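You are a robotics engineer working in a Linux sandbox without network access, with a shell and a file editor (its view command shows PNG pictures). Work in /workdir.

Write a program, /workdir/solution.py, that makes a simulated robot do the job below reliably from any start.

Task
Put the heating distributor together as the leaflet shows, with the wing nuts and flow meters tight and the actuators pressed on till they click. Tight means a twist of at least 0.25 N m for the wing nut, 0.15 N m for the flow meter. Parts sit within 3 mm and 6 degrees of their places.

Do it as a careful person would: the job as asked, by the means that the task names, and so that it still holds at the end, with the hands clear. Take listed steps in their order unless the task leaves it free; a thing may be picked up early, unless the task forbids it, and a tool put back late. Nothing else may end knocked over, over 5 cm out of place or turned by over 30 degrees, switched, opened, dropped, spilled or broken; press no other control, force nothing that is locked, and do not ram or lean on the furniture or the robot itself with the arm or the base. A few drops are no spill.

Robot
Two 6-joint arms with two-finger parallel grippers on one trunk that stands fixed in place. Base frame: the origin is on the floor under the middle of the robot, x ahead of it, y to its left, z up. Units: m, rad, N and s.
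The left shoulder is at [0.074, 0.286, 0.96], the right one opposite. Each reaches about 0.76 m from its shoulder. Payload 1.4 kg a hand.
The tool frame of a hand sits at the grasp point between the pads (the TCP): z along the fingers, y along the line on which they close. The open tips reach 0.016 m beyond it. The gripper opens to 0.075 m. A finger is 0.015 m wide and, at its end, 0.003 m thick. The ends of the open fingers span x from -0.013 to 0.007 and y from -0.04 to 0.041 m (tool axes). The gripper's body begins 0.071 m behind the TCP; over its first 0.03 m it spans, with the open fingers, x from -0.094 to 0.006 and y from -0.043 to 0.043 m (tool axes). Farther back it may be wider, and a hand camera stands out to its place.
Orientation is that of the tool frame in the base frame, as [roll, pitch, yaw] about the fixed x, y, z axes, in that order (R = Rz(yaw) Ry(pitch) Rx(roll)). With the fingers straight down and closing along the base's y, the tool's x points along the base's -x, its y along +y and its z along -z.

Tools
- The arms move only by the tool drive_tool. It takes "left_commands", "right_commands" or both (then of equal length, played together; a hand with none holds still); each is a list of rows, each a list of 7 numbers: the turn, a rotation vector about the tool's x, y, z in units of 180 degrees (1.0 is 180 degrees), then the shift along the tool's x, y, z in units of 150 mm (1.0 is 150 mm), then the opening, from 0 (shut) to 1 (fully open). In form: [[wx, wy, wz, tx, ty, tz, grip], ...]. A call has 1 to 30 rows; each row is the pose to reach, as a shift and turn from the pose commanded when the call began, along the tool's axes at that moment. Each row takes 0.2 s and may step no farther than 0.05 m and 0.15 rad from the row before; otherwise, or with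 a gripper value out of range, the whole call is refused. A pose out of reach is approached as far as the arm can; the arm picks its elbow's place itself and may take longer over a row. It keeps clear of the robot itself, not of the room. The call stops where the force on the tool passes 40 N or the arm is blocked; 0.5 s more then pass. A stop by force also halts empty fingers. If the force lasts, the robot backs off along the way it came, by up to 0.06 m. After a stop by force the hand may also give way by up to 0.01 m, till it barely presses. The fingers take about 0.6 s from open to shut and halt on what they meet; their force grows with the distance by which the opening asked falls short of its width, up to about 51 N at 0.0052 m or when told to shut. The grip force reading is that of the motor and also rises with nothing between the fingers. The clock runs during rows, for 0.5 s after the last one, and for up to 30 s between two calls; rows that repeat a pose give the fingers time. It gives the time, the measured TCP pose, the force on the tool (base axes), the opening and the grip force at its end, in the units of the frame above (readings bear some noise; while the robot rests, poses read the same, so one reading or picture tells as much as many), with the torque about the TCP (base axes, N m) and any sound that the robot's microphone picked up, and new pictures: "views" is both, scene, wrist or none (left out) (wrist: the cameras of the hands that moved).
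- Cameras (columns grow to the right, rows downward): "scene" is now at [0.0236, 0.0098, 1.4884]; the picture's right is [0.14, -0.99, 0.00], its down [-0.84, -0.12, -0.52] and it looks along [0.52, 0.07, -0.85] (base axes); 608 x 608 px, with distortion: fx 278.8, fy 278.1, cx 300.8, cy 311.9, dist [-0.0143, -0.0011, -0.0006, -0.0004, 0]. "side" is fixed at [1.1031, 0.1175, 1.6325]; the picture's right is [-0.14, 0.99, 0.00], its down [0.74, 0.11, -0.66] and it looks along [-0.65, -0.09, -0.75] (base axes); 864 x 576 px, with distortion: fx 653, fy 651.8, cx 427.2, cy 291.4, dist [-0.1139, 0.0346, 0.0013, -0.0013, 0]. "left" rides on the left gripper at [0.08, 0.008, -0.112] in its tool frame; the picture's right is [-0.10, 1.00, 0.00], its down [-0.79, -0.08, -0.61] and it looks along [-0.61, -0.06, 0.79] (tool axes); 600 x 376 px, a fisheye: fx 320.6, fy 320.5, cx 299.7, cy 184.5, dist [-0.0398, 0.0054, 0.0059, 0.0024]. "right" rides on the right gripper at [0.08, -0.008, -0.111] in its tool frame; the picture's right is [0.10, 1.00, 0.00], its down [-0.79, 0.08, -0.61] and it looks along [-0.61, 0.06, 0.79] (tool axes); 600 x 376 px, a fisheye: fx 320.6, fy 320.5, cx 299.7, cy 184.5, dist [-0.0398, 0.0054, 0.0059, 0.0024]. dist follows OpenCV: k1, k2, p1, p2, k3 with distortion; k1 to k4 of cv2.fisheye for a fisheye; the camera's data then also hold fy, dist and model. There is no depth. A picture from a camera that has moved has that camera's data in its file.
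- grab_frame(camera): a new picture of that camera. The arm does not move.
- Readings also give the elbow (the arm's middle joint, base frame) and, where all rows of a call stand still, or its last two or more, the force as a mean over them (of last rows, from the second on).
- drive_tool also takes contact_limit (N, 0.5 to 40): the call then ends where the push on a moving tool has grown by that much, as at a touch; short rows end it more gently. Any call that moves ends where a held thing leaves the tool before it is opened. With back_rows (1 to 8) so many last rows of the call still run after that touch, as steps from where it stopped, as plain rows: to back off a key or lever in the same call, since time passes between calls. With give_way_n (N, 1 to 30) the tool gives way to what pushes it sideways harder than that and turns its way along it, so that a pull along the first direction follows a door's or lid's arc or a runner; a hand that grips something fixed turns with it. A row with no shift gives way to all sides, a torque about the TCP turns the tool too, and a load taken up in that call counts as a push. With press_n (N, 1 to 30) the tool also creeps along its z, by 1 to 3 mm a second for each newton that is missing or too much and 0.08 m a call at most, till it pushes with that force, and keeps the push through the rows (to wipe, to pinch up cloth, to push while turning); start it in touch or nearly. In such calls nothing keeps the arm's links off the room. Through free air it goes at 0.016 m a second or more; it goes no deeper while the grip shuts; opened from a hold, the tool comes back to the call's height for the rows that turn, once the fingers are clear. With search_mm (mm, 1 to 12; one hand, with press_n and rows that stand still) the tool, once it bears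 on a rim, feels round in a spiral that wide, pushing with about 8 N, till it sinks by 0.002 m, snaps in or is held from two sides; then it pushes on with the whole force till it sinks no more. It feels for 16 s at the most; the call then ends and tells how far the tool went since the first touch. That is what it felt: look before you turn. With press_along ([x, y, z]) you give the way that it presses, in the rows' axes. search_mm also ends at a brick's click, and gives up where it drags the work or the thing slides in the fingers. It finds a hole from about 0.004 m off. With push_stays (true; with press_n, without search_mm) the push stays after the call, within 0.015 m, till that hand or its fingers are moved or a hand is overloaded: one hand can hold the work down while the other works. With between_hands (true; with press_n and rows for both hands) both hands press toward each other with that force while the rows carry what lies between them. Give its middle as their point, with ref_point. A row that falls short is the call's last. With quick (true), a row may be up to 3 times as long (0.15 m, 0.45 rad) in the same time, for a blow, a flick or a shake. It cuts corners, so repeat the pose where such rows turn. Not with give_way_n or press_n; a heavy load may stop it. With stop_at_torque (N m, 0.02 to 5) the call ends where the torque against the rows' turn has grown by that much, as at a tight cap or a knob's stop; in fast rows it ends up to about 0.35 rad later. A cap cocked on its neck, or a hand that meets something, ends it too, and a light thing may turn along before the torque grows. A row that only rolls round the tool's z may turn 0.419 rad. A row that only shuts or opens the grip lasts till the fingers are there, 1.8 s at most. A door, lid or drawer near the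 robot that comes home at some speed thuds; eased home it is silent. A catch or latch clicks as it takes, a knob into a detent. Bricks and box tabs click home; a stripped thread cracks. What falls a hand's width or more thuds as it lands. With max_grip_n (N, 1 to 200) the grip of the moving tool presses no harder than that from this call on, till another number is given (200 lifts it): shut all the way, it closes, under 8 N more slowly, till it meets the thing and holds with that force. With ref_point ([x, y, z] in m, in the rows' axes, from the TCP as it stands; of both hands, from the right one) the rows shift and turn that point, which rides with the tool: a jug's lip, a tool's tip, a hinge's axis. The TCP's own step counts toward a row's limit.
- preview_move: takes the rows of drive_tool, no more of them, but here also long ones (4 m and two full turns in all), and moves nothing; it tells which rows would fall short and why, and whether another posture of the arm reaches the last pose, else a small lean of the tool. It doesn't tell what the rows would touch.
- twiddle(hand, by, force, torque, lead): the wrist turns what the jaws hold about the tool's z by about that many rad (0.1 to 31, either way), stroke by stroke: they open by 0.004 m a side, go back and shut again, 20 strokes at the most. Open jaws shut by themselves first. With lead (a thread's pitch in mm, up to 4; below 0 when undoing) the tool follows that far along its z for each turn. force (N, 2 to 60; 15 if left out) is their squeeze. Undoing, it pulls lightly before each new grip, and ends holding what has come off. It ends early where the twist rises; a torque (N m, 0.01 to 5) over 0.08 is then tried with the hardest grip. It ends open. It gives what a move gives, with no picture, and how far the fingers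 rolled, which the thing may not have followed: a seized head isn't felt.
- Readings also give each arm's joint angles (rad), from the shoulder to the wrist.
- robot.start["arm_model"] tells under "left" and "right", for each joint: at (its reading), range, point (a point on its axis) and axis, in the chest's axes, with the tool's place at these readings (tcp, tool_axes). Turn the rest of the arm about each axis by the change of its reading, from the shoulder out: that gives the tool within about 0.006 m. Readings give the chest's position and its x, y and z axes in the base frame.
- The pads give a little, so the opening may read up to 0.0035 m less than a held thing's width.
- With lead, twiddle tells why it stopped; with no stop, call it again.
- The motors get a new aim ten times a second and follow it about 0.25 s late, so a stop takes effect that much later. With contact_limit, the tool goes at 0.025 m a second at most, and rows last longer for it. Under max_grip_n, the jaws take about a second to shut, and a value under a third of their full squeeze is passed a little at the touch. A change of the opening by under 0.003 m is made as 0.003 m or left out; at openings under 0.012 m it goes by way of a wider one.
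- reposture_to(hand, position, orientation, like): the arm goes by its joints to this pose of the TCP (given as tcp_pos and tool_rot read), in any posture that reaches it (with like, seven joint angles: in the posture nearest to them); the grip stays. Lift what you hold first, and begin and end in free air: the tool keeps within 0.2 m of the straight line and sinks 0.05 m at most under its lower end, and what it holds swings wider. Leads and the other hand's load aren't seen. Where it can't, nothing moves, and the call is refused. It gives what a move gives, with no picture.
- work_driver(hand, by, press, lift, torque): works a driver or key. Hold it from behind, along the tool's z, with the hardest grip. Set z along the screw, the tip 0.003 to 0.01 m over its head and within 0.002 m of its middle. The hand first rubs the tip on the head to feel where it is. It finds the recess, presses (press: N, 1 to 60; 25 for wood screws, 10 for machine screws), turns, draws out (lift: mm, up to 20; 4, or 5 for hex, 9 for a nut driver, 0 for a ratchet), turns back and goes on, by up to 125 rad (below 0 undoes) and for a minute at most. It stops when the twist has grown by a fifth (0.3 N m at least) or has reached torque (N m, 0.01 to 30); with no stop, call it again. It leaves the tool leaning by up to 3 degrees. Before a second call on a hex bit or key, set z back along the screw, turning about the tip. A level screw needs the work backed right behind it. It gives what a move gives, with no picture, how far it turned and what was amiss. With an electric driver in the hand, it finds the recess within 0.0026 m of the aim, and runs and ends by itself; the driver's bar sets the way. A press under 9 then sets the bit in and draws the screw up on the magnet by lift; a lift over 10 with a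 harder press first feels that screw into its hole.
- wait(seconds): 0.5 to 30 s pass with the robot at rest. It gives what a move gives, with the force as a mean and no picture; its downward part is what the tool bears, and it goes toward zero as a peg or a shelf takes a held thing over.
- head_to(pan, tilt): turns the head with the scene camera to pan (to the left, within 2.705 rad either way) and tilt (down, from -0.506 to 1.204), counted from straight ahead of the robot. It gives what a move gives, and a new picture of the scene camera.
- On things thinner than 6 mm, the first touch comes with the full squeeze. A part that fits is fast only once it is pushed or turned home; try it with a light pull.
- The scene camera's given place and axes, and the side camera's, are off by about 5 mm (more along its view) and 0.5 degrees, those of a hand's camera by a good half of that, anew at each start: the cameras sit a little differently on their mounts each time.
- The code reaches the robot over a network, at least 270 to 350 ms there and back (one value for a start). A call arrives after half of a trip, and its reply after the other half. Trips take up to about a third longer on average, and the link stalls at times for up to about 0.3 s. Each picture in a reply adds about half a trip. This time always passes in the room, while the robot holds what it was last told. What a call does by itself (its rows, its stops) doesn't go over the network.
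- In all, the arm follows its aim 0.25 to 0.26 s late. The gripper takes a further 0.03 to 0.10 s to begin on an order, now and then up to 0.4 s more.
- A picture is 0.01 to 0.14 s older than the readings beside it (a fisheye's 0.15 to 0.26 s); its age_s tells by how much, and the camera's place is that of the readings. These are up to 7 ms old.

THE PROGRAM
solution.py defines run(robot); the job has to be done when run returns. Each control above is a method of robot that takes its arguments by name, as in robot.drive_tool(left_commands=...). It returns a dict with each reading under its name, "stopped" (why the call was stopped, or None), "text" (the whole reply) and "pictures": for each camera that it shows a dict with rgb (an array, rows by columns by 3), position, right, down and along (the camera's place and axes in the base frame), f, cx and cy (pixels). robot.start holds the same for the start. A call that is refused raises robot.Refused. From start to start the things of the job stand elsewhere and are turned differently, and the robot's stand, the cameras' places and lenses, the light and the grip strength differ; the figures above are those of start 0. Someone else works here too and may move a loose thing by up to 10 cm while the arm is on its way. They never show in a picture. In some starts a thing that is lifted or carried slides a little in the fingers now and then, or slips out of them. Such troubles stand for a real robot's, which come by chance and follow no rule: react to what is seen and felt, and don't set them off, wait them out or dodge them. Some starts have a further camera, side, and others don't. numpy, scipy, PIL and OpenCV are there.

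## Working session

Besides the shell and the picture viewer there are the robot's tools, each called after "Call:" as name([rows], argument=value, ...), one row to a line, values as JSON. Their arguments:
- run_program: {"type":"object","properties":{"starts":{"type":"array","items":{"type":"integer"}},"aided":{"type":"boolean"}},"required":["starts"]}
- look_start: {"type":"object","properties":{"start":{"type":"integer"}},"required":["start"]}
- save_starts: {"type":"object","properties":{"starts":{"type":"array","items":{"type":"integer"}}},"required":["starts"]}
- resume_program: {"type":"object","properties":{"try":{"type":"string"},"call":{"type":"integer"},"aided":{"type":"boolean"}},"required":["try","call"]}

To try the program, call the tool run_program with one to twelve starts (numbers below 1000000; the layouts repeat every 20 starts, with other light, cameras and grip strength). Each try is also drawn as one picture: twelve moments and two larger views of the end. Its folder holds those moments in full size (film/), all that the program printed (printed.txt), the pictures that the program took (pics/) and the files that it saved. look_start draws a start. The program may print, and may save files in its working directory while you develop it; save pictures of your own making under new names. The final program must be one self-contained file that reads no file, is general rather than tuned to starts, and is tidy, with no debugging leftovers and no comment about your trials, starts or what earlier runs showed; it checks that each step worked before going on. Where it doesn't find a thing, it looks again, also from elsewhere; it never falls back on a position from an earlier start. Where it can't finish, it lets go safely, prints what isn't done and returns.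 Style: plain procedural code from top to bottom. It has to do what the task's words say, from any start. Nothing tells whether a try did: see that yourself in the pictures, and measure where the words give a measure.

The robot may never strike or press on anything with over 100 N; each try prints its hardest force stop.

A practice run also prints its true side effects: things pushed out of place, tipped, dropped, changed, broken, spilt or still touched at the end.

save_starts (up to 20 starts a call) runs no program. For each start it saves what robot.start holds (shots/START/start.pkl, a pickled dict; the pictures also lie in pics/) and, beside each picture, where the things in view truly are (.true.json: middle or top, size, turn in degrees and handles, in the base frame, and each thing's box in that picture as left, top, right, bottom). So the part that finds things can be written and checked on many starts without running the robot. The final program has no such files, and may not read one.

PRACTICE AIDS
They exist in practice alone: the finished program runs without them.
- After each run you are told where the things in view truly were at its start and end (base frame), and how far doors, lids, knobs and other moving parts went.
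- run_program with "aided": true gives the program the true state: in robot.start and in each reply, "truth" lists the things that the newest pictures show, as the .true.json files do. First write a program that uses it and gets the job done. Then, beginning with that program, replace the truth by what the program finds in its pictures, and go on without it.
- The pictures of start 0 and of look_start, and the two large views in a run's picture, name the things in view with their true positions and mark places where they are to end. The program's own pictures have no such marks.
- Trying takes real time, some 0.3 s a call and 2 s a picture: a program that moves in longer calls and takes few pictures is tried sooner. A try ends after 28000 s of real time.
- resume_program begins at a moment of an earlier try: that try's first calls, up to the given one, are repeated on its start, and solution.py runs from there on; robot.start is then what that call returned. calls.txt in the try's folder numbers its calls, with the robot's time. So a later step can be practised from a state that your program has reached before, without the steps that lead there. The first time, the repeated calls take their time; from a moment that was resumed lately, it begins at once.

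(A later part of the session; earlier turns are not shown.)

```bash
cd /workdir; cat src/p3c_find.py src/p4_plan.py
```

```text
# ---------------------------------------------------------------- finding things

ON_SIDE = np.array([[0, 0, 1], [1, 0, 0], [0, 1, 0.0]])
BARS, SMALL, FIXTURES = ('red bar', 'blue bar'), ('nut', 'meter', 'actuator'), ('stand', 'leaflet', 'rest', 'holder')
# For each kind: how many there are, the stuff and size of the patch that marks one, and how far off its middle may be.
KINDS = {'stand': (1, BLUE, 0.03, 0.07), 'leaflet': (1, WHITE, 0.09, 0.12), 'red bar': (1, BRASS, 0.05, 0.12),
         'blue bar': (1, BRASS, 0.05, 0.12), 'rest': (1, BEECH, 0.05, 0.06), 'holder': (1, BEECH, 0.03, 0.035),
         'strap': (2, STEEL, 0.015, 0.05), 'actuator': (3, WHITE, 0.013, 0.015), 'meter': (3, RED, 0.008, 0.014),
         'nut': (2, STEEL, 0.008, 0.012)}
CELL = 0.003
GROUND = np.stack(np.meshgrid(np.arange(0.1, 0.95, CELL), np.arange(-0.7, 1.0, CELL), [TABLE], indexing='ij'), -1)[:, :, 0]


@functools.lru_cache(None)
def postures(kind):
    """The rotations in which a thing comes to rest, the usual one first."""
    if kind in BARS:
        return [np.eye(3), spin(0, np.pi / 2), spin(0, -np.pi / 2)]
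    if kind == 'nut':
        return [ON_SIDE, np.eye(3), spin(1, 0.48) @ ON_SIDE, ON_SIDE @ spin(2, 0.3), ON_SIDE @ spin(2, -0.3)]
    if kind in SMALL:
        return [ON_SIDE, np.eye(3)] + [spin(0, np.pi)] * (kind == 'actuator')
    return [np.eye(3)] + [spin(1, np.pi), spin(1, np.pi / 2)] * (kind == 'strap')


def posture_of(kind, where):
    return int(np.argmax([rotation[2] @ where[2, :3] for rotation in postures(kind)]))


def ground_level(kind, point):
    """Height of what carries a thing at a point."""
    for base, height in [('rest', 0.01)] if kind in BARS else [('stand', 0.018), ('rest', 0.008), ('holder', 0.022)]:
        for thing in things_of(base) if kind not in FIXTURES else []:
            if (np.abs(apply(inverse(thing.pose), point)) < thing.shape.high)[:2].all():
                return TABLE + height
    return TABLE


def set_on(form, rotation, centre, level):
    """Pose of a turned shape that stands on a level with its middle over a point."""
    return pose(np.r_[(centre - rotation @ (form.low + form.high) / 2)[:2], level - (form.triangles @ rotation[2]).min()], rotation)


def laid(kind, centre, azimuth, posture=0):
    return set_on(SHAPES[kind], spin(2, azimuth) @ postures(kind)[posture], centre, ground_level(kind, centre))


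def settled(kind, where):
    """The pose of rest nearest to a pose, if there is one close by."""
    posture = posture_of(kind, where)
    rest = laid(kind, centre_of(SHAPES[kind], where), heading(where[:3, :3] @ postures(kind)[posture][0]), posture)
    return rest if np.all(apart(rest, where) < np.array([0.008, 0.2])) else where


def fallen(kind, where):
    """A guess at where a thing lies that fell from a pose."""
    return laid(kind, centre_of(SHAPES[kind], where), heading(where[:3, 2 if kind in SMALL else 0]))


def from_above(view, picture, height=0.0):
    """A picture laid out over the cells of the ground."""
    points = GROUND + Z * height
    return cv2.remap(picture, pixels(view, points).astype(np.float32), None, cv2.INTER_LINEAR) * in_frame(view, points, 1)


def on_map(cells, points):
    index = np.rint((points[..., :2] - GROUND[0, 0, :2]) / CELL).astype(int).clip(0, np.array(cells.shape) - 1)
    return cells[index[..., 0], index[..., 1]]


def opened(cells, size):
    return ndimage.maximum_filter(ndimage.minimum_filter(cells, round(size / CELL)), round(size / CELL))


def map_table(view):
    """Note for each cell of the ground how far inside the table's front and left edges it lies."""
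    wood = from_above(view, matches(view)[WOOD])

    def profile(direction, cells):
        depth = GROUND @ direction - (GROUND[cells] @ direction).min()
        return depth, np.bincount((depth[cells] / CELL).astype(int), wood[cells] - 0.12)

    def rise(turn):
        return ndimage.gaussian_filter1d(profile(spin(2, turn)[:, 0], near)[1], 2, order=1, mode='nearest')

    near = (np.linalg.norm(GROUND[..., :2] - [0.3, 0], axis=-1) < 0.6) & (GROUND[..., 0] < 0.6)
    turn = max(np.arange(-0.3, 0.31, 0.01), key=lambda angle: rise(angle).max())
    behind = profile(spin(2, turn)[:, 0], near)[0] - CELL * rise(turn).argmax() - 0.011
    along, amount = profile(spin(2, turn)[:, 1], (behind > 0) & (behind < 0.55))
    fall = ndimage.gaussian_filter1d(amount, 2, order=1) * (np.abs(np.arange(len(amount)) - np.cumsum(amount).argmax()) < 18)
    S.table = np.minimum(behind, CELL * fall.argmin() - along)


def patches(view, gain, kind, count):
    """Where patches of a kind's stuff and size lie on the table within the arms' work, the clearest first."""
    _, stuff, size, _ = KINDS[kind]
    above = from_above(view, gain[stuff].clip(0, 1) ** 3, min(0.1, SHAPES[kind].high[2]) / 2)
    clear = ndimage.gaussian_filter(above, size / CELL) - ndimage.gaussian_filter(above, 2.5 * size / CELL)
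    peaks = (clear == ndimage.maximum_filter(clear, int(3 * size / CELL))) & (clear > 0.003) & (S.table > (-0.05 if kind in BARS else 0.003))
    spots = GROUND[peaks][np.argsort(-clear[peaks])]
    spots = spots[spots[:, 0] < (0.95 if kind == 'leaflet' else 0.88)]
    for stand in things_of('stand'):
        spots = spots[np.abs(spots[:, 1] - stand.pose[1, 3]) < {'leaflet': 0.3, 'holder': 0.45}.get(kind, 0.62)]
    for leaflet in things_of('leaflet'):
        inside = apply(inverse(leaflet.pose), spots)
        spots = spots[(np.abs(inside[:, 0]) > 0.22) | (inside[:, 1] < 0.005)]
    return list(spots[:count]) + [middle(bar) for bar in things_of(*BARS) if kind in BARS and bar.place is None]


def match_at(view, gain, kind, centre, reach, ways=(0,)):
    """The best (score, pose) of a kind near a point, in any heading."""
    count = 64 if kind in BARS else 18 if kind in SMALL else 32
    guesses = [laid(kind, centre, 2 * np.pi * k / count, posture) for k in range(count) for posture in ways]
    guesses = [guess for guess in guesses if kind != 'leaflet' or guess[0, 1] > 0.85]
    return search(view, gain, SHAPES[kind], guesses, reach, 2 * np.pi / count)


def candidates(view, kind, count, ways=(0,), left_out=()):
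    """Distinct (score, pose) pairs of a kind in a picture, the best first."""
    gain, kept = gains(view, *left_out), []
    found = [match_at(view, gain, kind, spot, KINDS[kind][3], ways) for spot in patches(view, gain, kind, count)]
    for score, where in sorted(found, key=lambda pair: -pair[0]):
        if all(np.linalg.norm(centre_of(SHAPES[kind], where) - centre_of(SHAPES[kind], other)) > 0.02 for _, other in kept):
            kept.append((score, where))
    return kept


def survey(view):
    """Take stock of the table from the head's picture."""
    map_table(view)
    for kind in ('stand', 'leaflet'):
        thing = add_thing(kind, candidates(view, kind, 3)[0][1])
        thing.pose = fit_thing(view, thing, (0.01, 0.01, 1e-4, 1e-4, 1e-4, 0.06), (6, 4, 3, 2, 2)).pose
    for _ in BARS:
        found = [(*pair, kind) for kind in BARS if not things_of(kind) for pair in candidates(view, kind, 3, range(3))]
        _, where, kind = max(found, key=lambda entry: entry[0])
        add_thing(kind, where)
    beneath = [levelled(bar.pose) @ pose((0, y, 0)) for bar in things_of(*BARS) for y in (-0.044, 0.044)]
    add_thing('rest', search(view, gains(view), SHAPES['rest'], beneath, 0.01, 0.1)[1])
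    for kind in ('holder', 'strap', 'actuator', 'meter', 'nut'):
        for _, where in candidates(view, kind, KINDS[kind][0] + 5)[:KINDS[kind][0]]:
            add_thing(kind, where)


def map_clutter(view):
    """Note for each cell of the ground how far it is from anything, and anything big, that is no part of this job."""
    foreign = from_above(view, np.float32((gains(view)[:HAND].max(0) > 0.5) & (matches(view)[WOOD] < 0.25))) > 0.5
    S.bare = CELL * ndimage.distance_transform_edt(~opened(foreign & (S.table > 0.01), 0.012))
    pieces = ndimage.label(opened(~opened(~foreign, 0.015) & (S.table > 0), 0.033))[0]
    S.clutter = CELL * ndimage.distance_transform_edt((pieces == 0) | (np.bincount(pieces.ravel())[pieces] * CELL ** 2 < 0.003))


def in_sight(view, thing, where):
    """The share of a thing at a pose that a picture would show."""
    points = apply(where, load_points(thing.kind))[::3]
    sight = points - view.pose[:3, 3]
    hidden = cast(scene_around(view, thing), view.pose[:3, 3], unit(sight))[0] < np.linalg.norm(sight, axis=1) - 0.008
    return np.mean(in_frame(view, points) & ~hidden)


def confirm(view, gain, thing, guess):
    """Fit a thing that rests at about a guessed pose, and rate the fit; 1 or more is convincing."""
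    up = np.abs(guess[2, :3])
    doubt = np.r_[0.004 - 0.002 * up, (0.045 if thing.kind in BARS else 0.015) + 0.08 * up]
    found = fit_thing(view, thing, doubt, (8, 5, 3, 2, 2), guess)
    found.score = slide(view, gain, thing.shape, found.pose, 0, 1)[0] / max(0.45, in_sight(view, thing, found.pose)) ** 0.3
    found.rating = min(found.share / 0.4, found.hits / 22, found.score / (0.1 if thing.kind in BARS else 0.3),
                       (found.share + found.score) / (0.8 if thing.kind in BARS else 1))
    found.rating -= 0.07 * sum(np.linalg.norm(centre_of(thing.shape, found.pose) - blank) < 0.015 for blank in S.blanks)
    return found


def track(view, thing):
    """Refit a thing in a close picture. Returns whether it still lies about where it was."""
    gain = gains(view, thing)
    found = confirm(view, gain, thing, thing.pose)
    if found.rating < 1.2:
        guesses = [turned_about(thing.pose, middle(thing), turn) for turn in (-0.15, 0, 0.15)]
        other = confirm(view, gain, thing, search(view, gain, thing.shape, guesses, 0.01, 0.15)[1])
        found = other if other.rating > found.rating + 0.15 else found
    say('track', thing.kind, '%.2f %.2f %d' % (found.share, found.score, found.hits), err(thing.pose, found.pose))
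    if found.rating >= 0.7:
        thing.pose = found.pose
    return found.rating >= 0.7


def locate(view, thing):
    """Find a loose thing in a hand's picture, in any posture. Returns whether it lies there, or close by."""
    gain, centre, reach = gains(view, thing), middle(thing), max(0.025, KINDS[thing.kind][3])
    found = confirm(view, gain, thing, settled(thing.kind, thing.pose))
    spots = [centre] + [spot for spot in patches(view, gain, thing.kind, 4) if 0.02 < np.linalg.norm((spot - centre)[:2]) < 0.15]
    for spot, way in itertools.product(spots, range(len(postures(thing.kind)))):
        if found.rating < 1.3 or spot is centre and (thing.kind == 'nut' or thing.seen == 1 and way == 0):
            other = confirm(view, gain, thing, match_at(view, gain, thing.kind, spot, reach, [way])[1])
            if other.rating >= 1 and (found.rating < 1 or other.share + other.score > found.share + found.score + 0.03):
                found = other
    say('locate', thing.kind, '%.2f %.2f %d' % (found.share, found.score, found.hits), posture_of(thing.kind, found.pose), err(thing.pose, found.pose))
    if found.rating >= 1:
        thing.pose, thing.seen = found.pose, np.linalg.norm(found.pose[:3, 3] - view.pose[:3, 3])
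    return found.rating >= 1


def observe(view, *left_out):
    """Refit the loose things that a hand's picture shows better than earlier ones did."""
    for thing in things_of('holder', 'strap', *BARS, *SMALL):
        distance = np.linalg.norm(middle(thing) - view.pose[:3, 3])
        if thing.place is None and thing not in left_out + (S.arm[view.camera].load,):
            if distance < min(0.4, thing.seen - 0.03) and in_sight(view, thing, thing.pose) > 0.8:
                locate(view, thing)
# ---------------------------------------------------------------- keeping clear

PARKED = {hand: np.array([yaw, -0.3, 1.9, 1.1, 0, 0]) for hand, yaw in zip(HANDS, (1.3, -1.3))}


def hand_points(width):
    """Points on the hand at an opening, and the room that each needs."""
    return hand_points_mm(3 * int(np.ceil(width / 0.003 - 0.01)))


@functools.lru_cache(None)
def hand_points_mm(width):
    fingers = skin(finger_shape(width), 0.005)
    tips = [(x, side * (width / 2000 + y), z) for side in (-1, 1) for x, y, z in ((.006, .003, .016), (-.0075, .002, .0145))]
    fingers = np.vstack([fingers, tips])
    body = np.vstack([skin(palm_shape(width), 0.016), skin(CAMERA, 0.016)])
    return np.vstack([fingers, body]), np.r_[0.001 + 0.05 * (0.016 - fingers[:, 2]), np.full(len(body), 0.007)]


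@functools.lru_cache(None)
def hand_corners(width):
    """The outermost points of the hand and of the room that it needs."""
    points, room = hand_points(width)
    points = (points[:, None] + room[:, None, None] * np.vstack([np.eye(3), -np.eye(3)])).reshape(-1, 3)
    return points[ConvexHull(points).vertices]


@functools.lru_cache(None)
def load_points(kind):
    return skin(SHAPES[kind], 0.012 if 'bar' in kind else 0.006)


def arm_points(hand, q, width):
    tool, points, _ = chain(hand, q)
    near, room = hand_points(width)
    links = [np.linspace(points[2], points[3], 8), np.linspace(points[3], points[4], 3),
             np.linspace(points[4], apply(tool, (-0.044, 0, -0.125)), 3)]
    return np.vstack([apply(tool, near)] + links), np.r_[room, np.full(14, 0.045)]


def spare(form, points, room, enough=0.03):
    """The least spare room between a shape and points in its frame."""
    near = np.maximum(form.low - points, points - form.high).max(1) - room < enough
    if not near.any():
        return enough
    beyond = points[near] @ form.planes[:, :3].T + form.planes[:, 3]
    return min(enough, (np.maximum.reduceat(beyond, form.first, axis=1).min(1) - room[near]).min())


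def gap(points, room, left_out=(), enough=0.03, floor=TABLE):
    """The least spare room between points and the table, the trunk and the things."""
    room = np.broadcast_to(room, len(points))
    least = min((points[:, 2] - room).min() - floor, spare(TRUNK, points, room + 0.012, enough))
    least = min(least, (np.maximum(on_map(S.clutter, points), points[:, 2] - TABLE - 0.04) - room).min())
    low, high = points.min(0) - room.max() - enough, points.max(0) + room.max() + enough
    for thing in S.things:
        corners = apply(thing.pose, thing.shape.corners)
        if (corners.max(0) > low).all() and (corners.min(0) < high).all() and thing not in left_out:
            least = spare(thing.shape, (points - thing.pose[:3, 3]) @ thing.pose[:3, :3], room, least)
    return least


def lies_free(thing, where):
    """Whether a thing can be laid down at a pose."""
    points = apply(where, load_points(thing.kind))
    feet = points[points[:, 2] < TABLE + 0.012]
    return on_map(S.table, feet).min() > 0.005 and gap(points + Z * np.clip(TABLE + 0.013 - points[:, 2:], 0, 1), 0.012, [thing]) > 0


def free_spots(thing, shunned=None):
    """Places on the table within easy reach, each with a cost for being near the edge or anything else."""
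    spots = np.array(list(itertools.product(np.arange(0.22, 0.66, 0.03), np.arange(-0.5, 0.7, 0.04), [TABLE])))
    spots = spots[(on_map(S.table, spots) > 0.025) & (spots[:, 1] > things_of('stand')[0].pose[1, 3] - 0.48)]
    found = []
    for spot in spots:
        if min(radius(hand, spot) for hand in HANDS) < 0.58 and (shunned is None or np.linalg.norm((shunned - spot)[:, :2], axis=1).min() > 0.08):
            room = min(gap(spot + np.outer([0.01, 0.03], Z), 0, [thing], 0.06, 0), on_map(S.bare, spot) + 0.02)
            if room > 0.028:
                found.append((spot, 3 * max(0, 1 - on_map(S.table, spot) / 0.07) + 3 * (1 - room / 0.06)))
    return found


def arm_gap(hand, q, width, left_out=()):
    return gap(*arm_points(hand, q, width), left_out)


def travel_gap(hand, q):
    """Spare room round the arm and its load."""
    arm = S.arm[hand]
    if arm.load is None:
        return arm_gap(hand, q, max(arm.width, opening(hand)))
    points, room = arm_points(hand, q, opening(hand))
    carried = apply(forward(hand, q) @ arm.hold, load_points(arm.load.kind))
    return gap(np.vstack([points, carried]), np.r_[room, np.full(len(carried), 0.002)], [arm.load])


def sweep(hand, start, goal, stride):
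    """Evenly spaced joint positions after `start` up to `goal`, with the tool about `stride` apart."""
    count = int(max(np.abs(goal - start) * [0.5, 0.4, 0.35, 0.3, 0.25, 0.25]) / stride) + 1
    return list(np.linspace(start, goal, count + 1)[1:])


def route(hand, goal, margin=0.02):
    """Corners of a way to a joint position that keeps `margin` clear, or as clear as its ends are."""
    start = joints(hand)
    ends = [(forward(hand, q)[:3, 3], travel_gap(hand, q) - 0.002) for q in (start, goal)]

    def passable(a, b):
        for q in sweep(hand, a, b, 0.015):
            point = forward(hand, q)[:3, 3]
            if travel_gap(hand, q) < min([margin] + [spare + 8 * margin * np.linalg.norm(point - end) for end, spare in ends]):
                return False
        return True

    def ways_out(q):
        tool = forward(hand, q)
        outs = [solve_joints(hand, lifted(backed(tool, back), up), 0.05)
                for back, up in ((0, 0.04), (0.05, 0), (0, 0.09), (0.06, 0.06), (0, 0.15), (0.1, 0.1))]
        outs += [q + [0, -0.4, 0.3, 0, 0, 0], q + [0, -0.7, 0.5, 0, 0, 0]]
        return [q] + [out for out in outs if out is not None and slack(hand, out) > 0.05 and passable(q, out)]

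    if passable(start, goal):
        return [start, goal]
    pairs = sorted(itertools.product(ways_out(start), ways_out(goal)),
                   key=lambda pair: np.abs(np.diff([start, *pair, goal], axis=0)).max(1).sum())
    for a, b in pairs:
        if passable(a, b):
            return [start, a, b, goal]
    for a, b in pairs[::-1] * 3:
        between = (a + b) / 2 + S.random.normal(0, 0.3, 6) + [0, -0.3, 0, 0, 0, 0]
        if slack(hand, between) > 0.05 and passable(a, between) and passable(between, b):
            return [start, a, between, b, goal]
    if margin > 0.005:
        return route(hand, goal, margin / 2)
    raise failure(hand, 'no clear way for the %s arm' % hand)


def travel(hand, goal, margin=0.02, width=None):
    """Go to a joint position, round whatever is in the way."""
    arm = S.arm[hand]
    if goal is not PARKED[hand]:
        park(HANDS[hand == 'left'])
    arm.target = forward(hand, goal)
    corners = route(hand, goal, margin)
    stride = 0.035 if arm.load is None else 0.022
    path = [q for a, b in zip(corners, corners[1:]) if b is not a for q in sweep(hand, a, b, stride)]
    if not follow(hand, path[:-1] + sweep(hand, ([corners[0]] + path)[-2], goal, stride / 2.5), width):
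        raise failure(hand, 'the %s arm was stopped on its way' % hand)


def park(hand):
    if np.abs(joints(hand) - PARKED[hand]).max() > 0.2:
        travel(hand, PARKED[hand], 0.028)
```

```bash
cd /workdir; cat src/p5_calib.py src/p6_carry.py
```

```text
# ---------------------------------------------------------------- calibration on the stand

def viewpoint(hand, target, distance, roll, tilt, swing=0.0):
    """Joint position with a point in the open part of the hand camera's picture, or None."""
    rotation = pointing(bearing(hand, target) + swing, tilt, roll)
    sight = np.array([0.08, 0, -0.112]) + distance * unit(np.array([-0.33, 0, 1]))
    return solve_joints(hand, pose(target - rotation @ sight, rotation), 0.2)


def refit_arms(sightings):
    """Find each arm's joint offsets and base pose, and the stand's place, that explain the pictures of it best."""
    stand = things_of('stand')[0]
    spread = np.r_[np.tile([10, 7, 9, 60, 35, 60, 3, 3, 3, 4, 7], 2), 8, 8, 15] / 1000
    usual = np.array([0, 0.3, 1.6, 1.24, 0, 0])

    def misfit(unknown):
        values = unknown * spread
        for hand, own in zip(HANDS, values[:22].reshape(2, 11)):
            arm = S.arm[hand]
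            arm.offset, arm.base = own[:6] + [0, 0.007, 0, 0, 0, 0], from_vector([0, 0, 0, own[9], own[10] - 0.013, 0])
            arm.base[:3, 3] = own[6:9] + (as_read(hand, usual) - forward(hand, usual + arm.offset))[:3, 3]
        stand.pose = S.stand_seen @ from_vector([values[22], values[23], 0, 0, 0, values[24]])
        rows = [unknown]
        for view, seen, weight in sightings:
            hand = view.camera
            camera = forward(hand, view.joints + offsets(hand, view.joints)) @ S.arm[hand].mount @ view.mount
            rows.append(weight @ to_vector(inverse(camera @ seen) @ stand.pose))
        return np.concatenate(rows)

    misfit(least_squares(misfit, np.zeros(25), loss='soft_l1', f_scale=2).x)


def sight_stand(view, stand, unsure):
    """Fit the stand in a hand picture; while `unsure`, from guesses all round its expected place."""
    turns = [(0, 0)] + [(a, b) for a in (-0.11, 0, 0.11) for b in (-0.11, 0, 0.11) if unsure and (a or b)]
    fits = []
    for a, b in turns:
        guess = view.pose @ from_vector([0, 0, 0, a, b, 0]) @ inverse(view.pose) @ stand.pose
        sighting = (view, stand.shape, np.eye(4), view.screens)
        fits.append(fit([sighting], guess, [0.02] * 3 + [0.06] * 3, (24, 20, 16, 12, 8, 5, 3, 2, 2)))
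        if fits[-1].share > 0.6:
            break
    return max(fits, key=lambda found: found.hits)


def calibrate():
    """Learn where the hands truly are from pictures of the stand's coloured panels and of the fingers."""
    stand, sightings = things_of('stand')[0], []
    S.stand_seen = stand.pose
    for hand in sorted(HANDS, key=lambda name: radius(name, stand.pose[:3, 3])):
        views = []
        for roll, swing in [(0, 0), (0.7, 0.4), (1.5, -0.3), (0.4, -0.5), (-0.4, 0.5), (-1.5, 0.3), (-0.8, -0.4),
                            (0, 0.1), (1, 0), (-1, 0), (0.2, 0.3), (-0.2, -0.3)]:
            tilts = np.arange(0, 1.3, 0.15)[::1 if len(views) % 2 else -1]
            spots = (viewpoint(hand, stand.pose[:3, 3], distance, roll, tilt, swing)
                     for distance in (0.27, 0.32, 0.38, 0.45) for tilt in tilts)
            least = 0.05 if len(views) < 2 else 0.025
            q = next((q for q in spots if q is not None and gap(*arm_points(hand, q, 0.075), enough=0.06) > least), None)
            if q is None or len(views) == 8:
                continue
            travel(hand, q, 0.028)
            view = look(hand)
            found = sight_stand(view, stand, len(views) < 3)
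            snap(view, 'cal')
            if found.share > 0.4 and found.hits > 60:
                spread = 4 * found.spread + np.diag(np.square([0.0012] * 3 + [0.005] * 3))
                sightings.append((view, inverse(view.pose) @ found.pose, np.linalg.cholesky(np.linalg.inv(spread)).T))
                views.append(view)
                refit_arms(sightings)
        if len(views) < 3:
            raise Setback('the %s camera could not make out the stand' % hand)
        for view in views:
            view.pose = view.mount
        fingers = [(view, view.screens[0][0], np.eye(4), [(view.screens[1][0], np.eye(4))]) for view in views]
        S.arm[hand].mount = inverse(fit(fingers, np.eye(4), [0.002] * 3 + [0.004] * 3, (10, 8, 5, 3, 2, 2)).pose)
        refit_arms(sightings)


def look_at(target, roll, distance):
    """A picture of a place from the nearer hand, or None if it cannot get there."""
    hand = min(HANDS, key=lambda name: radius(name, target))
    for farther, tilt in itertools.product((0, 0.06, 0.14), (0, 0.2, 0.4, 0.6, 0.8)):
        q = viewpoint(hand, target, distance + farther, roll, tilt)
        if q is not None and arm_gap(hand, q, 0.075) > 0.025:
            travel(hand, q, 0.028, 0.075)
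            return look(hand)
    return None


def inspect(thing):
    """Look at a loose thing from close by, from several sides if need be. Returns whether it is there."""
    for roll in (0, 1.5, -1.5):
        view = look_at(middle(thing), roll, 0.28 if thing.kind in BARS else 0.22)
        if view:
            there = locate(view, thing)
            observe(view, thing)
            snap(view, 'inspect')
            if there or in_sight(view, thing, thing.pose) > 0.9 and roll:
                return there
    return False


def find_again(thing):
    """Search for a thing that is not where it was: from the head, then with the hands all over the table."""
    ways, last = range(len(postures(thing.kind))), middle(thing)
    for hand in HANDS:
        park(hand)
    view = look('scene')
    snap(view, 'again')
    for _, where in candidates(view, thing.kind, 6, ways, [thing])[:3]:
        thing.pose, thing.seen = where, 1.0
        if inspect(thing):
            return
    spots = np.array(list(itertools.product(np.arange(0.28, 0.8, 0.12), np.arange(-0.45, 0.8, 0.17), [TABLE])))
    for spot in sorted(spots[on_map(S.table, spots) > 0], key=lambda spot: np.linalg.norm(spot - last))[:20]:
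        view = look_at(spot, 0, 0.26)
        for _, where in candidates(view, thing.kind, 3, ways, [thing]) if view else []:
            thing.pose, thing.seen = where, 1.0
            if locate(view, thing):
                return
    raise Setback('the %s is nowhere to be seen' % thing.kind)


def get_bearings():
    """Find everything from the head, calibrate the arms on the stand, then look closely at each part."""
    for hand in HANDS:
        follow(hand, sweep(hand, joints(hand), PARKED[hand], 0.035))
    S.reply = S.robot.head_to(pan=0.2, tilt=1.0)
    view = look('scene')
    survey(view)
    map_clutter(view)
    snap(view, 'head')
    calibrate()
    stand = things_of('stand')[0]
    S.head = stand.pose @ inverse(S.stand_seen)
    view.pose = S.head @ view.pose
    for thing in S.things:
        thing.pose = thing.pose if thing is stand else S.head @ thing.pose
    map_table(view)
    map_clutter(view)
    for thing in sorted(things_of('strap', *BARS, *SMALL), key=lambda thing: middle(thing)[1]):
        if thing.seen > 0.33:
            inspect(thing)




# ---------------------------------------------------------------- planning grasps

TIPS = np.array([[0.0059, 0, 0.016], [-0.0075, 0, 0.0145]])
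# For each small part, lying and standing: how far up its axis it is held, how deep the fingertips go, and its width.
HOLDS = {'nut': ((0.0145, 0.0075, 0.041), (0.0055, 0.004, 0.016)), 'meter': ((0.026, 0.009, 0.026), (0.025, 0.007, 0.026)),
         'actuator': ((0.033, 0.01, 0.04), (0.033, 0.012, 0.04))}
# Points by which a part may be pinched just to move it, the best first.
PINCHES = {'nut': [0.011 * Z], 'meter': [0.03 * Z, 0.05 * Z, 0.006 * Z], 'actuator': [0.026 * Z, 0.04 * Z, 0.009 * Z],
           'strap': [0.012 * Z + y * Y for y in (0, 0.035, -0.035, 0.065, -0.065)]}
AZIMUTHS = np.arange(12) * np.pi / 6


def tip_pose(point, rotation):
    """Tool pose with the fingertips' lowest corner at a point."""
    return pose(point - rotation @ min(TIPS, key=lambda tip: (rotation @ tip)[2]), rotation)


def pad_pose(contact, rotation, depth):
    """Tool pose with a point well inside the pads, and the fingertips `depth` below it."""
    down = -rotation[2]
    spots = [np.array([x, 0, ((TIPS @ down).max() - depth - x * down[0]) / down[2]]) for x in np.arange(0.003, -0.009, -0.001)]
    spot = max(spots, key=lambda p: min(0.006, 0.0062 - p[0], 0.0153 + 0.11 * p[0] - p[2], 0.81 * p[0] - 0.585 * p[2] + 0.0146))
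    return pose(contact - rotation @ spot, rotation)


def new_grasp(tool, width, cost, rough=False, fits=True):
    """A way to hold a thing: the tool in its frame, and its width. `fits`: whether it will do for fitting the thing."""
    return SimpleNamespace(tool=tool, width=width, cost=cost, rough=rough, fits=fits and not rough,
                           corners=apply(tool, hand_corners(round(width + 0.011, 3))))


@functools.lru_cache(None)
def grasps(kind, posture):
    """The grasps that suit a kind in a posture."""
    frame, found = postures(kind)[posture], []
    for tilt, turn in itertools.product(np.radians(np.arange(-55, 61, 5)), (0, np.pi)):
        if kind in BARS:
            found.append(new_grasp(tip_pose(np.array([-0.012, 0, -0.01]), pointing(turn, tilt)), 0.034, abs(tilt)))
            point = Z * 0.0185 + 0.003 * np.sign(tilt + 0.1) * spin(2, turn + np.pi / 2)[:, 0]
            found.append(new_grasp(tip_pose(point, pointing(turn + np.pi / 2, tilt)), 0.027, 3 + abs(tilt), fits=False))
        elif kind == 'strap':
            rotation = pointing(turn + np.pi / 2, tilt)
            for along in (-0.045, 0, 0.045):
                point = np.array([0, along + 0.008 * rotation[1, 2], 0.004])
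                found.append(new_grasp(tip_pose(point, rotation), 0.022, 0.5 * abs(tilt) + 30 * abs(along)))
        else:
            along, depth, width = HOLDS[kind][posture == 1]
            contact = frame[:, 2] * along
            depth = min(depth, contact[2] - (SHAPES[kind].triangles @ frame[2]).min() - 0.0005)
            tool = pose(rotation=frame.T) @ pad_pose(contact, pointing(turn, tilt), depth)
            found.append(new_grasp(tool, width, 0, fits=kind != 'nut' or posture == 1))
    return [grasp for grasp in found if clears(kind, grasp)]


def clears(kind, grasp):
    """Whether the open hand keeps clear of the very thing that it is about to take."""
    points, room = hand_points(grasp.width + 0.011)
    return spare(SHAPES[kind], apply(grasp.tool, points), room) > -0.0015


def span(kind, relative):
    """The least and greatest y of what a thing at a pose in the tool frame has between the fingers."""
    points = apply(relative, load_points(kind))
    between = points[(points[:, 0] < 0.01) & (points[:, 0] > 0.7 * points[:, 2] - 0.023) & (points[:, 2] < 0.02), 1]
    return between.min(initial=0), between.max(initial=0)


def pinches(hand, thing, where):
    """Rough grasps of a thing as it lies, askew or by one end: good enough to bring it within easier reach."""
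    options = []
    axis = heading(where[:3, 1 if thing.kind == 'strap' else 2])
    for point, skew, tilt, lean in itertools.product(PINCHES.get(thing.kind, []), np.arange(24) * np.pi / 12,
                                                     np.radians(np.arange(-40, 61, 5)), (0, 0.25, -0.25)):
        rotation = spin(2, axis + skew) @ spin(0, lean) @ pointing(0, tilt)
        cost = 4 + 3 * abs(np.sin(2 * skew)) + 2 * abs(np.sin(skew)) + 8 * abs(lean) + 80 * np.linalg.norm(point - PINCHES[thing.kind][0])
        options.append((cost, pose(apply(where, point) - rotation @ (-0.001, 0, 0.009), rotation)))
    found = []
    for k in np.argsort([cost for cost, _ in options] + reach_cost(hand, np.array([tool for _, tool in options]), 0.04)):
        cost, tool = options[k]
        if len(found) == 12 or not np.isfinite(reach_cost(hand, tool, 0.04)):
            break
        low, high = span(thing.kind, inverse(tool) @ where)
        grasp = new_grasp(inverse(where) @ tool @ pose(Y * (low + high) / 2), high - low, cost, rough=True)
        if grasp.width < 0.066 and clears(thing.kind, grasp) and room_for(hand, grasp, thing, where, grasp.width + 0.011) >= 0:
            found.append(grasp)
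    return found


def reach_cost(hand, tools, least=0.08):
    """The cost of having a hand at tool poses and just above them: high near the joints' limits and where it failed."""
    margin = np.minimum(slack(hand, solve_many(hand, tools)), slack(hand, solve_many(hand, lifted(tools, 0.035))))
    cost = np.where(margin > least, np.maximum(0, 0.4 - margin) / 0.3, np.inf)
    for tool in S.arm[hand].failures:
        close = np.linalg.norm(tools[..., :3, 3] - tool[:3, 3], axis=-1) < 0.07
        cost = cost + 3 * (close & ((tools[..., :3, :3] * tool[:3, :3]).sum((-1, -2)) > 2.96))
    return cost


def room_for(hand, grasp, thing, where, width):
    """Spare room for the arm that takes or leaves a thing at a pose."""
    tool, least = where @ grasp.tool, 1.0
    for stage in (tool, backed(tool, 0.02), backed(tool, 0.04), lifted(tool, 0.018), lifted(tool, 0.035)):
        q = solve_many(hand, stage)
        points, room = arm_points(hand, q, min(width, 0.075))
        if slack(hand, q) < 0.03 or (points[:, 2] - room).min() < TABLE - 0.002:
            return -1.0
        least = min(least, gap(points, room, [thing], 0.008, 0))
        if least < 0:
            break
    return least


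def stopovers(thing, goal, shunned):
    """Poses in which a thing may be left for a new grasp.

    Each comes with its cost, its pose once it is let go, and a key that is the same for all that end up alike.
    """
    kind, posture, stops = thing.kind, posture_of(thing.kind, thing.pose), []
    lying = posture if kind == 'nut' and posture != 1 else 0
    for number, (spot, cost) in enumerate(free_spots(thing, shunned)):
        cost += np.linalg.norm(spot - middle(thing)) + np.linalg.norm(spot - goal)
        for azimuth in AZIMUTHS:
            flat = laid(kind, spot, azimuth, lying)
            stops.append((flat, cost + (kind == 'nut'), flat, (number, azimuth, 0)))
            for pitch in {'nut': (0, 0.25, 0.5), 'meter': (0,), 'actuator': (0,)}.get(kind, ()):
                tipped = set_on(thing.shape, spin(2, azimuth) @ spin(0, pitch), spot, TABLE)
                stops.append((tipped, cost + 2 * pitch + (kind == 'meter'), laid(kind, spot, azimuth, 1),
                              (number, azimuth * (kind == 'nut'), 1)))
    return stops


def plan_carry(thing, goals, shunned=None, most=np.inf):
    """The first step of the cheapest way to bring a thing to one of the goals, laying it down between grasps.

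    Without goals, any place on the table will do that is far from the shunned points.
    """
    kind, where = thing.kind, settled(thing.kind, thing.pose)
    posture = posture_of(kind, where)
    turns = AZIMUTHS if kind in SMALL[1:] and posture else [0, 0.25, -0.25] if kind == 'strap' else [0]
    starts = [turned_about(where, centre_of(thing.shape, where), turn) for turn in turns]
    families = {posture, 1, 0 if kind != 'nut' or posture == 1 else 1} if kind in SMALL else {0}
    ways = [(hand, grasp) for hand in HANDS for family in families for grasp in grasps(kind, family)]
    plan = cheapest_way(thing, starts, goals, [], ways) if goals else None
    if plan is None or plan.cost > 9.5:
        stops = stopovers(thing, (goals + [where])[0][:3, 3], shunned)
        plan = cheapest_way(thing, starts, goals, stops, ways)
        if plan is None or plan.cost > 24:
            ways += [(hand, grasp) for hand in HANDS for grasp in pinches(hand, thing, where)]
            plan = cheapest_way(thing, starts, goals, stops, ways)
    return plan if plan and plan.cost < most else None


def way_costs(thing, poses, ends, hand, grasp):
    """What it costs to take or leave a thing with a grasp in each of the poses, obstacles aside."""
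    cost, tools = np.full(len(poses), np.inf), poses @ grasp.tool
    usable = (poses[:, 2, :3] @ grasp.corners.T).min(1) + poses[:, 2, 3] > TABLE - 0.002
    usable[ends] &= grasp.fits
    if grasp.rough:
        usable &= poses[:, 2, :3] @ poses[0, 2, :3] > 0.99
        usable[1:ends.stop] = False
    cost[usable] = 2 + grasp.cost / 2 + reach_cost(hand, tools[usable], 0.04 if grasp.rough else 0.08)
    tilt, glance = np.arccos(np.clip(-tools[ends, 2, :3] @ np.array([Z, (-0.61, 0, 0.79)]).T, -1, 1)).T
    cost[ends] += 20 * np.maximum(0, tilt - 0.9) + 6 * np.maximum(0, glance - 1.0)
    return cost


def cheapest_steps(cost, first, toll, group, restful, last, count):
    """The cheapest chain of up to `count` carries as (way, pose) pairs, the first pair first, and its cost.

    `cost` is by way and pose; `first`, `toll` and `last` are what it costs to begin at, stop at and end at each pose.
    A thing left at a pose may be taken up again at the restful poses of the same group.
    """
    total, origin, steps, poses = first, np.arange(len(first)), [], np.arange(len(first))
    for _ in range(count):
        source = (total + cost).argmin(1)
        taken = total[source] + cost[range(len(cost)), source]
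        live = np.append(np.nonzero(np.isfinite(taken))[0], 0)
        way = live[(taken[live, None] + cost[live]).argmin(0)]
        total = taken[way] + cost[way, poses] + toll
        steps.append((total + last, source, way, origin))
        order, best = np.argsort(-total), np.zeros(group.max() + 1, int)
        best[group[order]] = order
        origin = best[group]
        total = np.where(restful, total[origin], np.inf).astype(np.float32)
    number = int(np.argmin([step[0].min() for step in steps]))
    at, used = steps[number][0].argmin(), []
    for _, source, way, origin in steps[number::-1]:
        used = [(way[at], source[way[at]]), (way[at], at)] + used
        at = origin[source[way[at]]]
    return used, steps[number][0].min()


def cheapest_way(thing, starts, goals, stops, ways):
    """Search over ways to hold a thing and poses to leave it in; room is checked where the best chain so far needs it."""
    poses, ends = np.array(starts + goals + [stop[0] for stop in stops]), slice(len(starts), len(starts) + len(goals))
    keys, opening_at, free = {}, {}, {}
    group = np.array([keys.setdefault(key, len(keys)) for key in list(range(ends.stop)) + [stop[3] for stop in stops]])
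    toll = np.r_[np.zeros(ends.stop), [stop[1] for stop in stops]]
    restful = np.array([False] * ends.stop + [np.abs(stop[0] - stop[2]).max() < 1e-6 for stop in stops])
    first, last = np.full((2, len(poses)), np.inf, np.float32)
    first[:ends.start] = [6 * apart(starts[0], start)[1] * (thing.kind == 'strap') for start in starts]
    last[ends if goals else slice(ends.stop, None)] = 0
    cost = np.array([way_costs(thing, poses, ends, *way) for way in ways], np.float32)
    for _ in range(150):
        used, total = cheapest_steps(cost, first, toll, group, restful, last, 4 if goals and stops else 1)
        if not np.isfinite(total):
            break
        if all(pair in opening_at for pair in used):
            (k, start), (_, end) = used[:2]
            return SimpleNamespace(hand=ways[k][0], grasp=ways[k][1], turn=inverse(starts[0]) @ starts[start], goal=poses[end],
                                   width=opening_at[k, start], rest=stops[end - ends.stop][2] if end >= ends.stop else None,
                                   steps=len(used) // 2, cost=total)
        for at in {at for _, at in used if at >= ends.stop} - set(free):
            free[at] = lies_free(thing, poses[at])
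            cost[:, at] += 0 if free[at] else np.inf
        for k, at in {(k, at) for way, at in used for k in range(max(0, way - 4), min(len(ways), way + 5))} - set(opening_at):
            (hand, grasp), room = ways[k], -1
            held = grasp.width + (0.008 * first[at] if at < ends.start else 0)
            for extra, penalty in ((0.008, 0),) if ends.start <= at < ends.stop else ((0.018, 0), (0.011, 2)):
                if room < 0.002 and np.isfinite(cost[k, at]):
                    room, opening_at[k, at] = room_for(hand, grasp, thing, poses[at], held + extra), min(0.075, held + extra)
                    added = np.inf if room < 0 else penalty + 5 * (1 - room / 0.008) ** 2
            cost[k, at] += added if (k, at) in opening_at else 0
    return None
```

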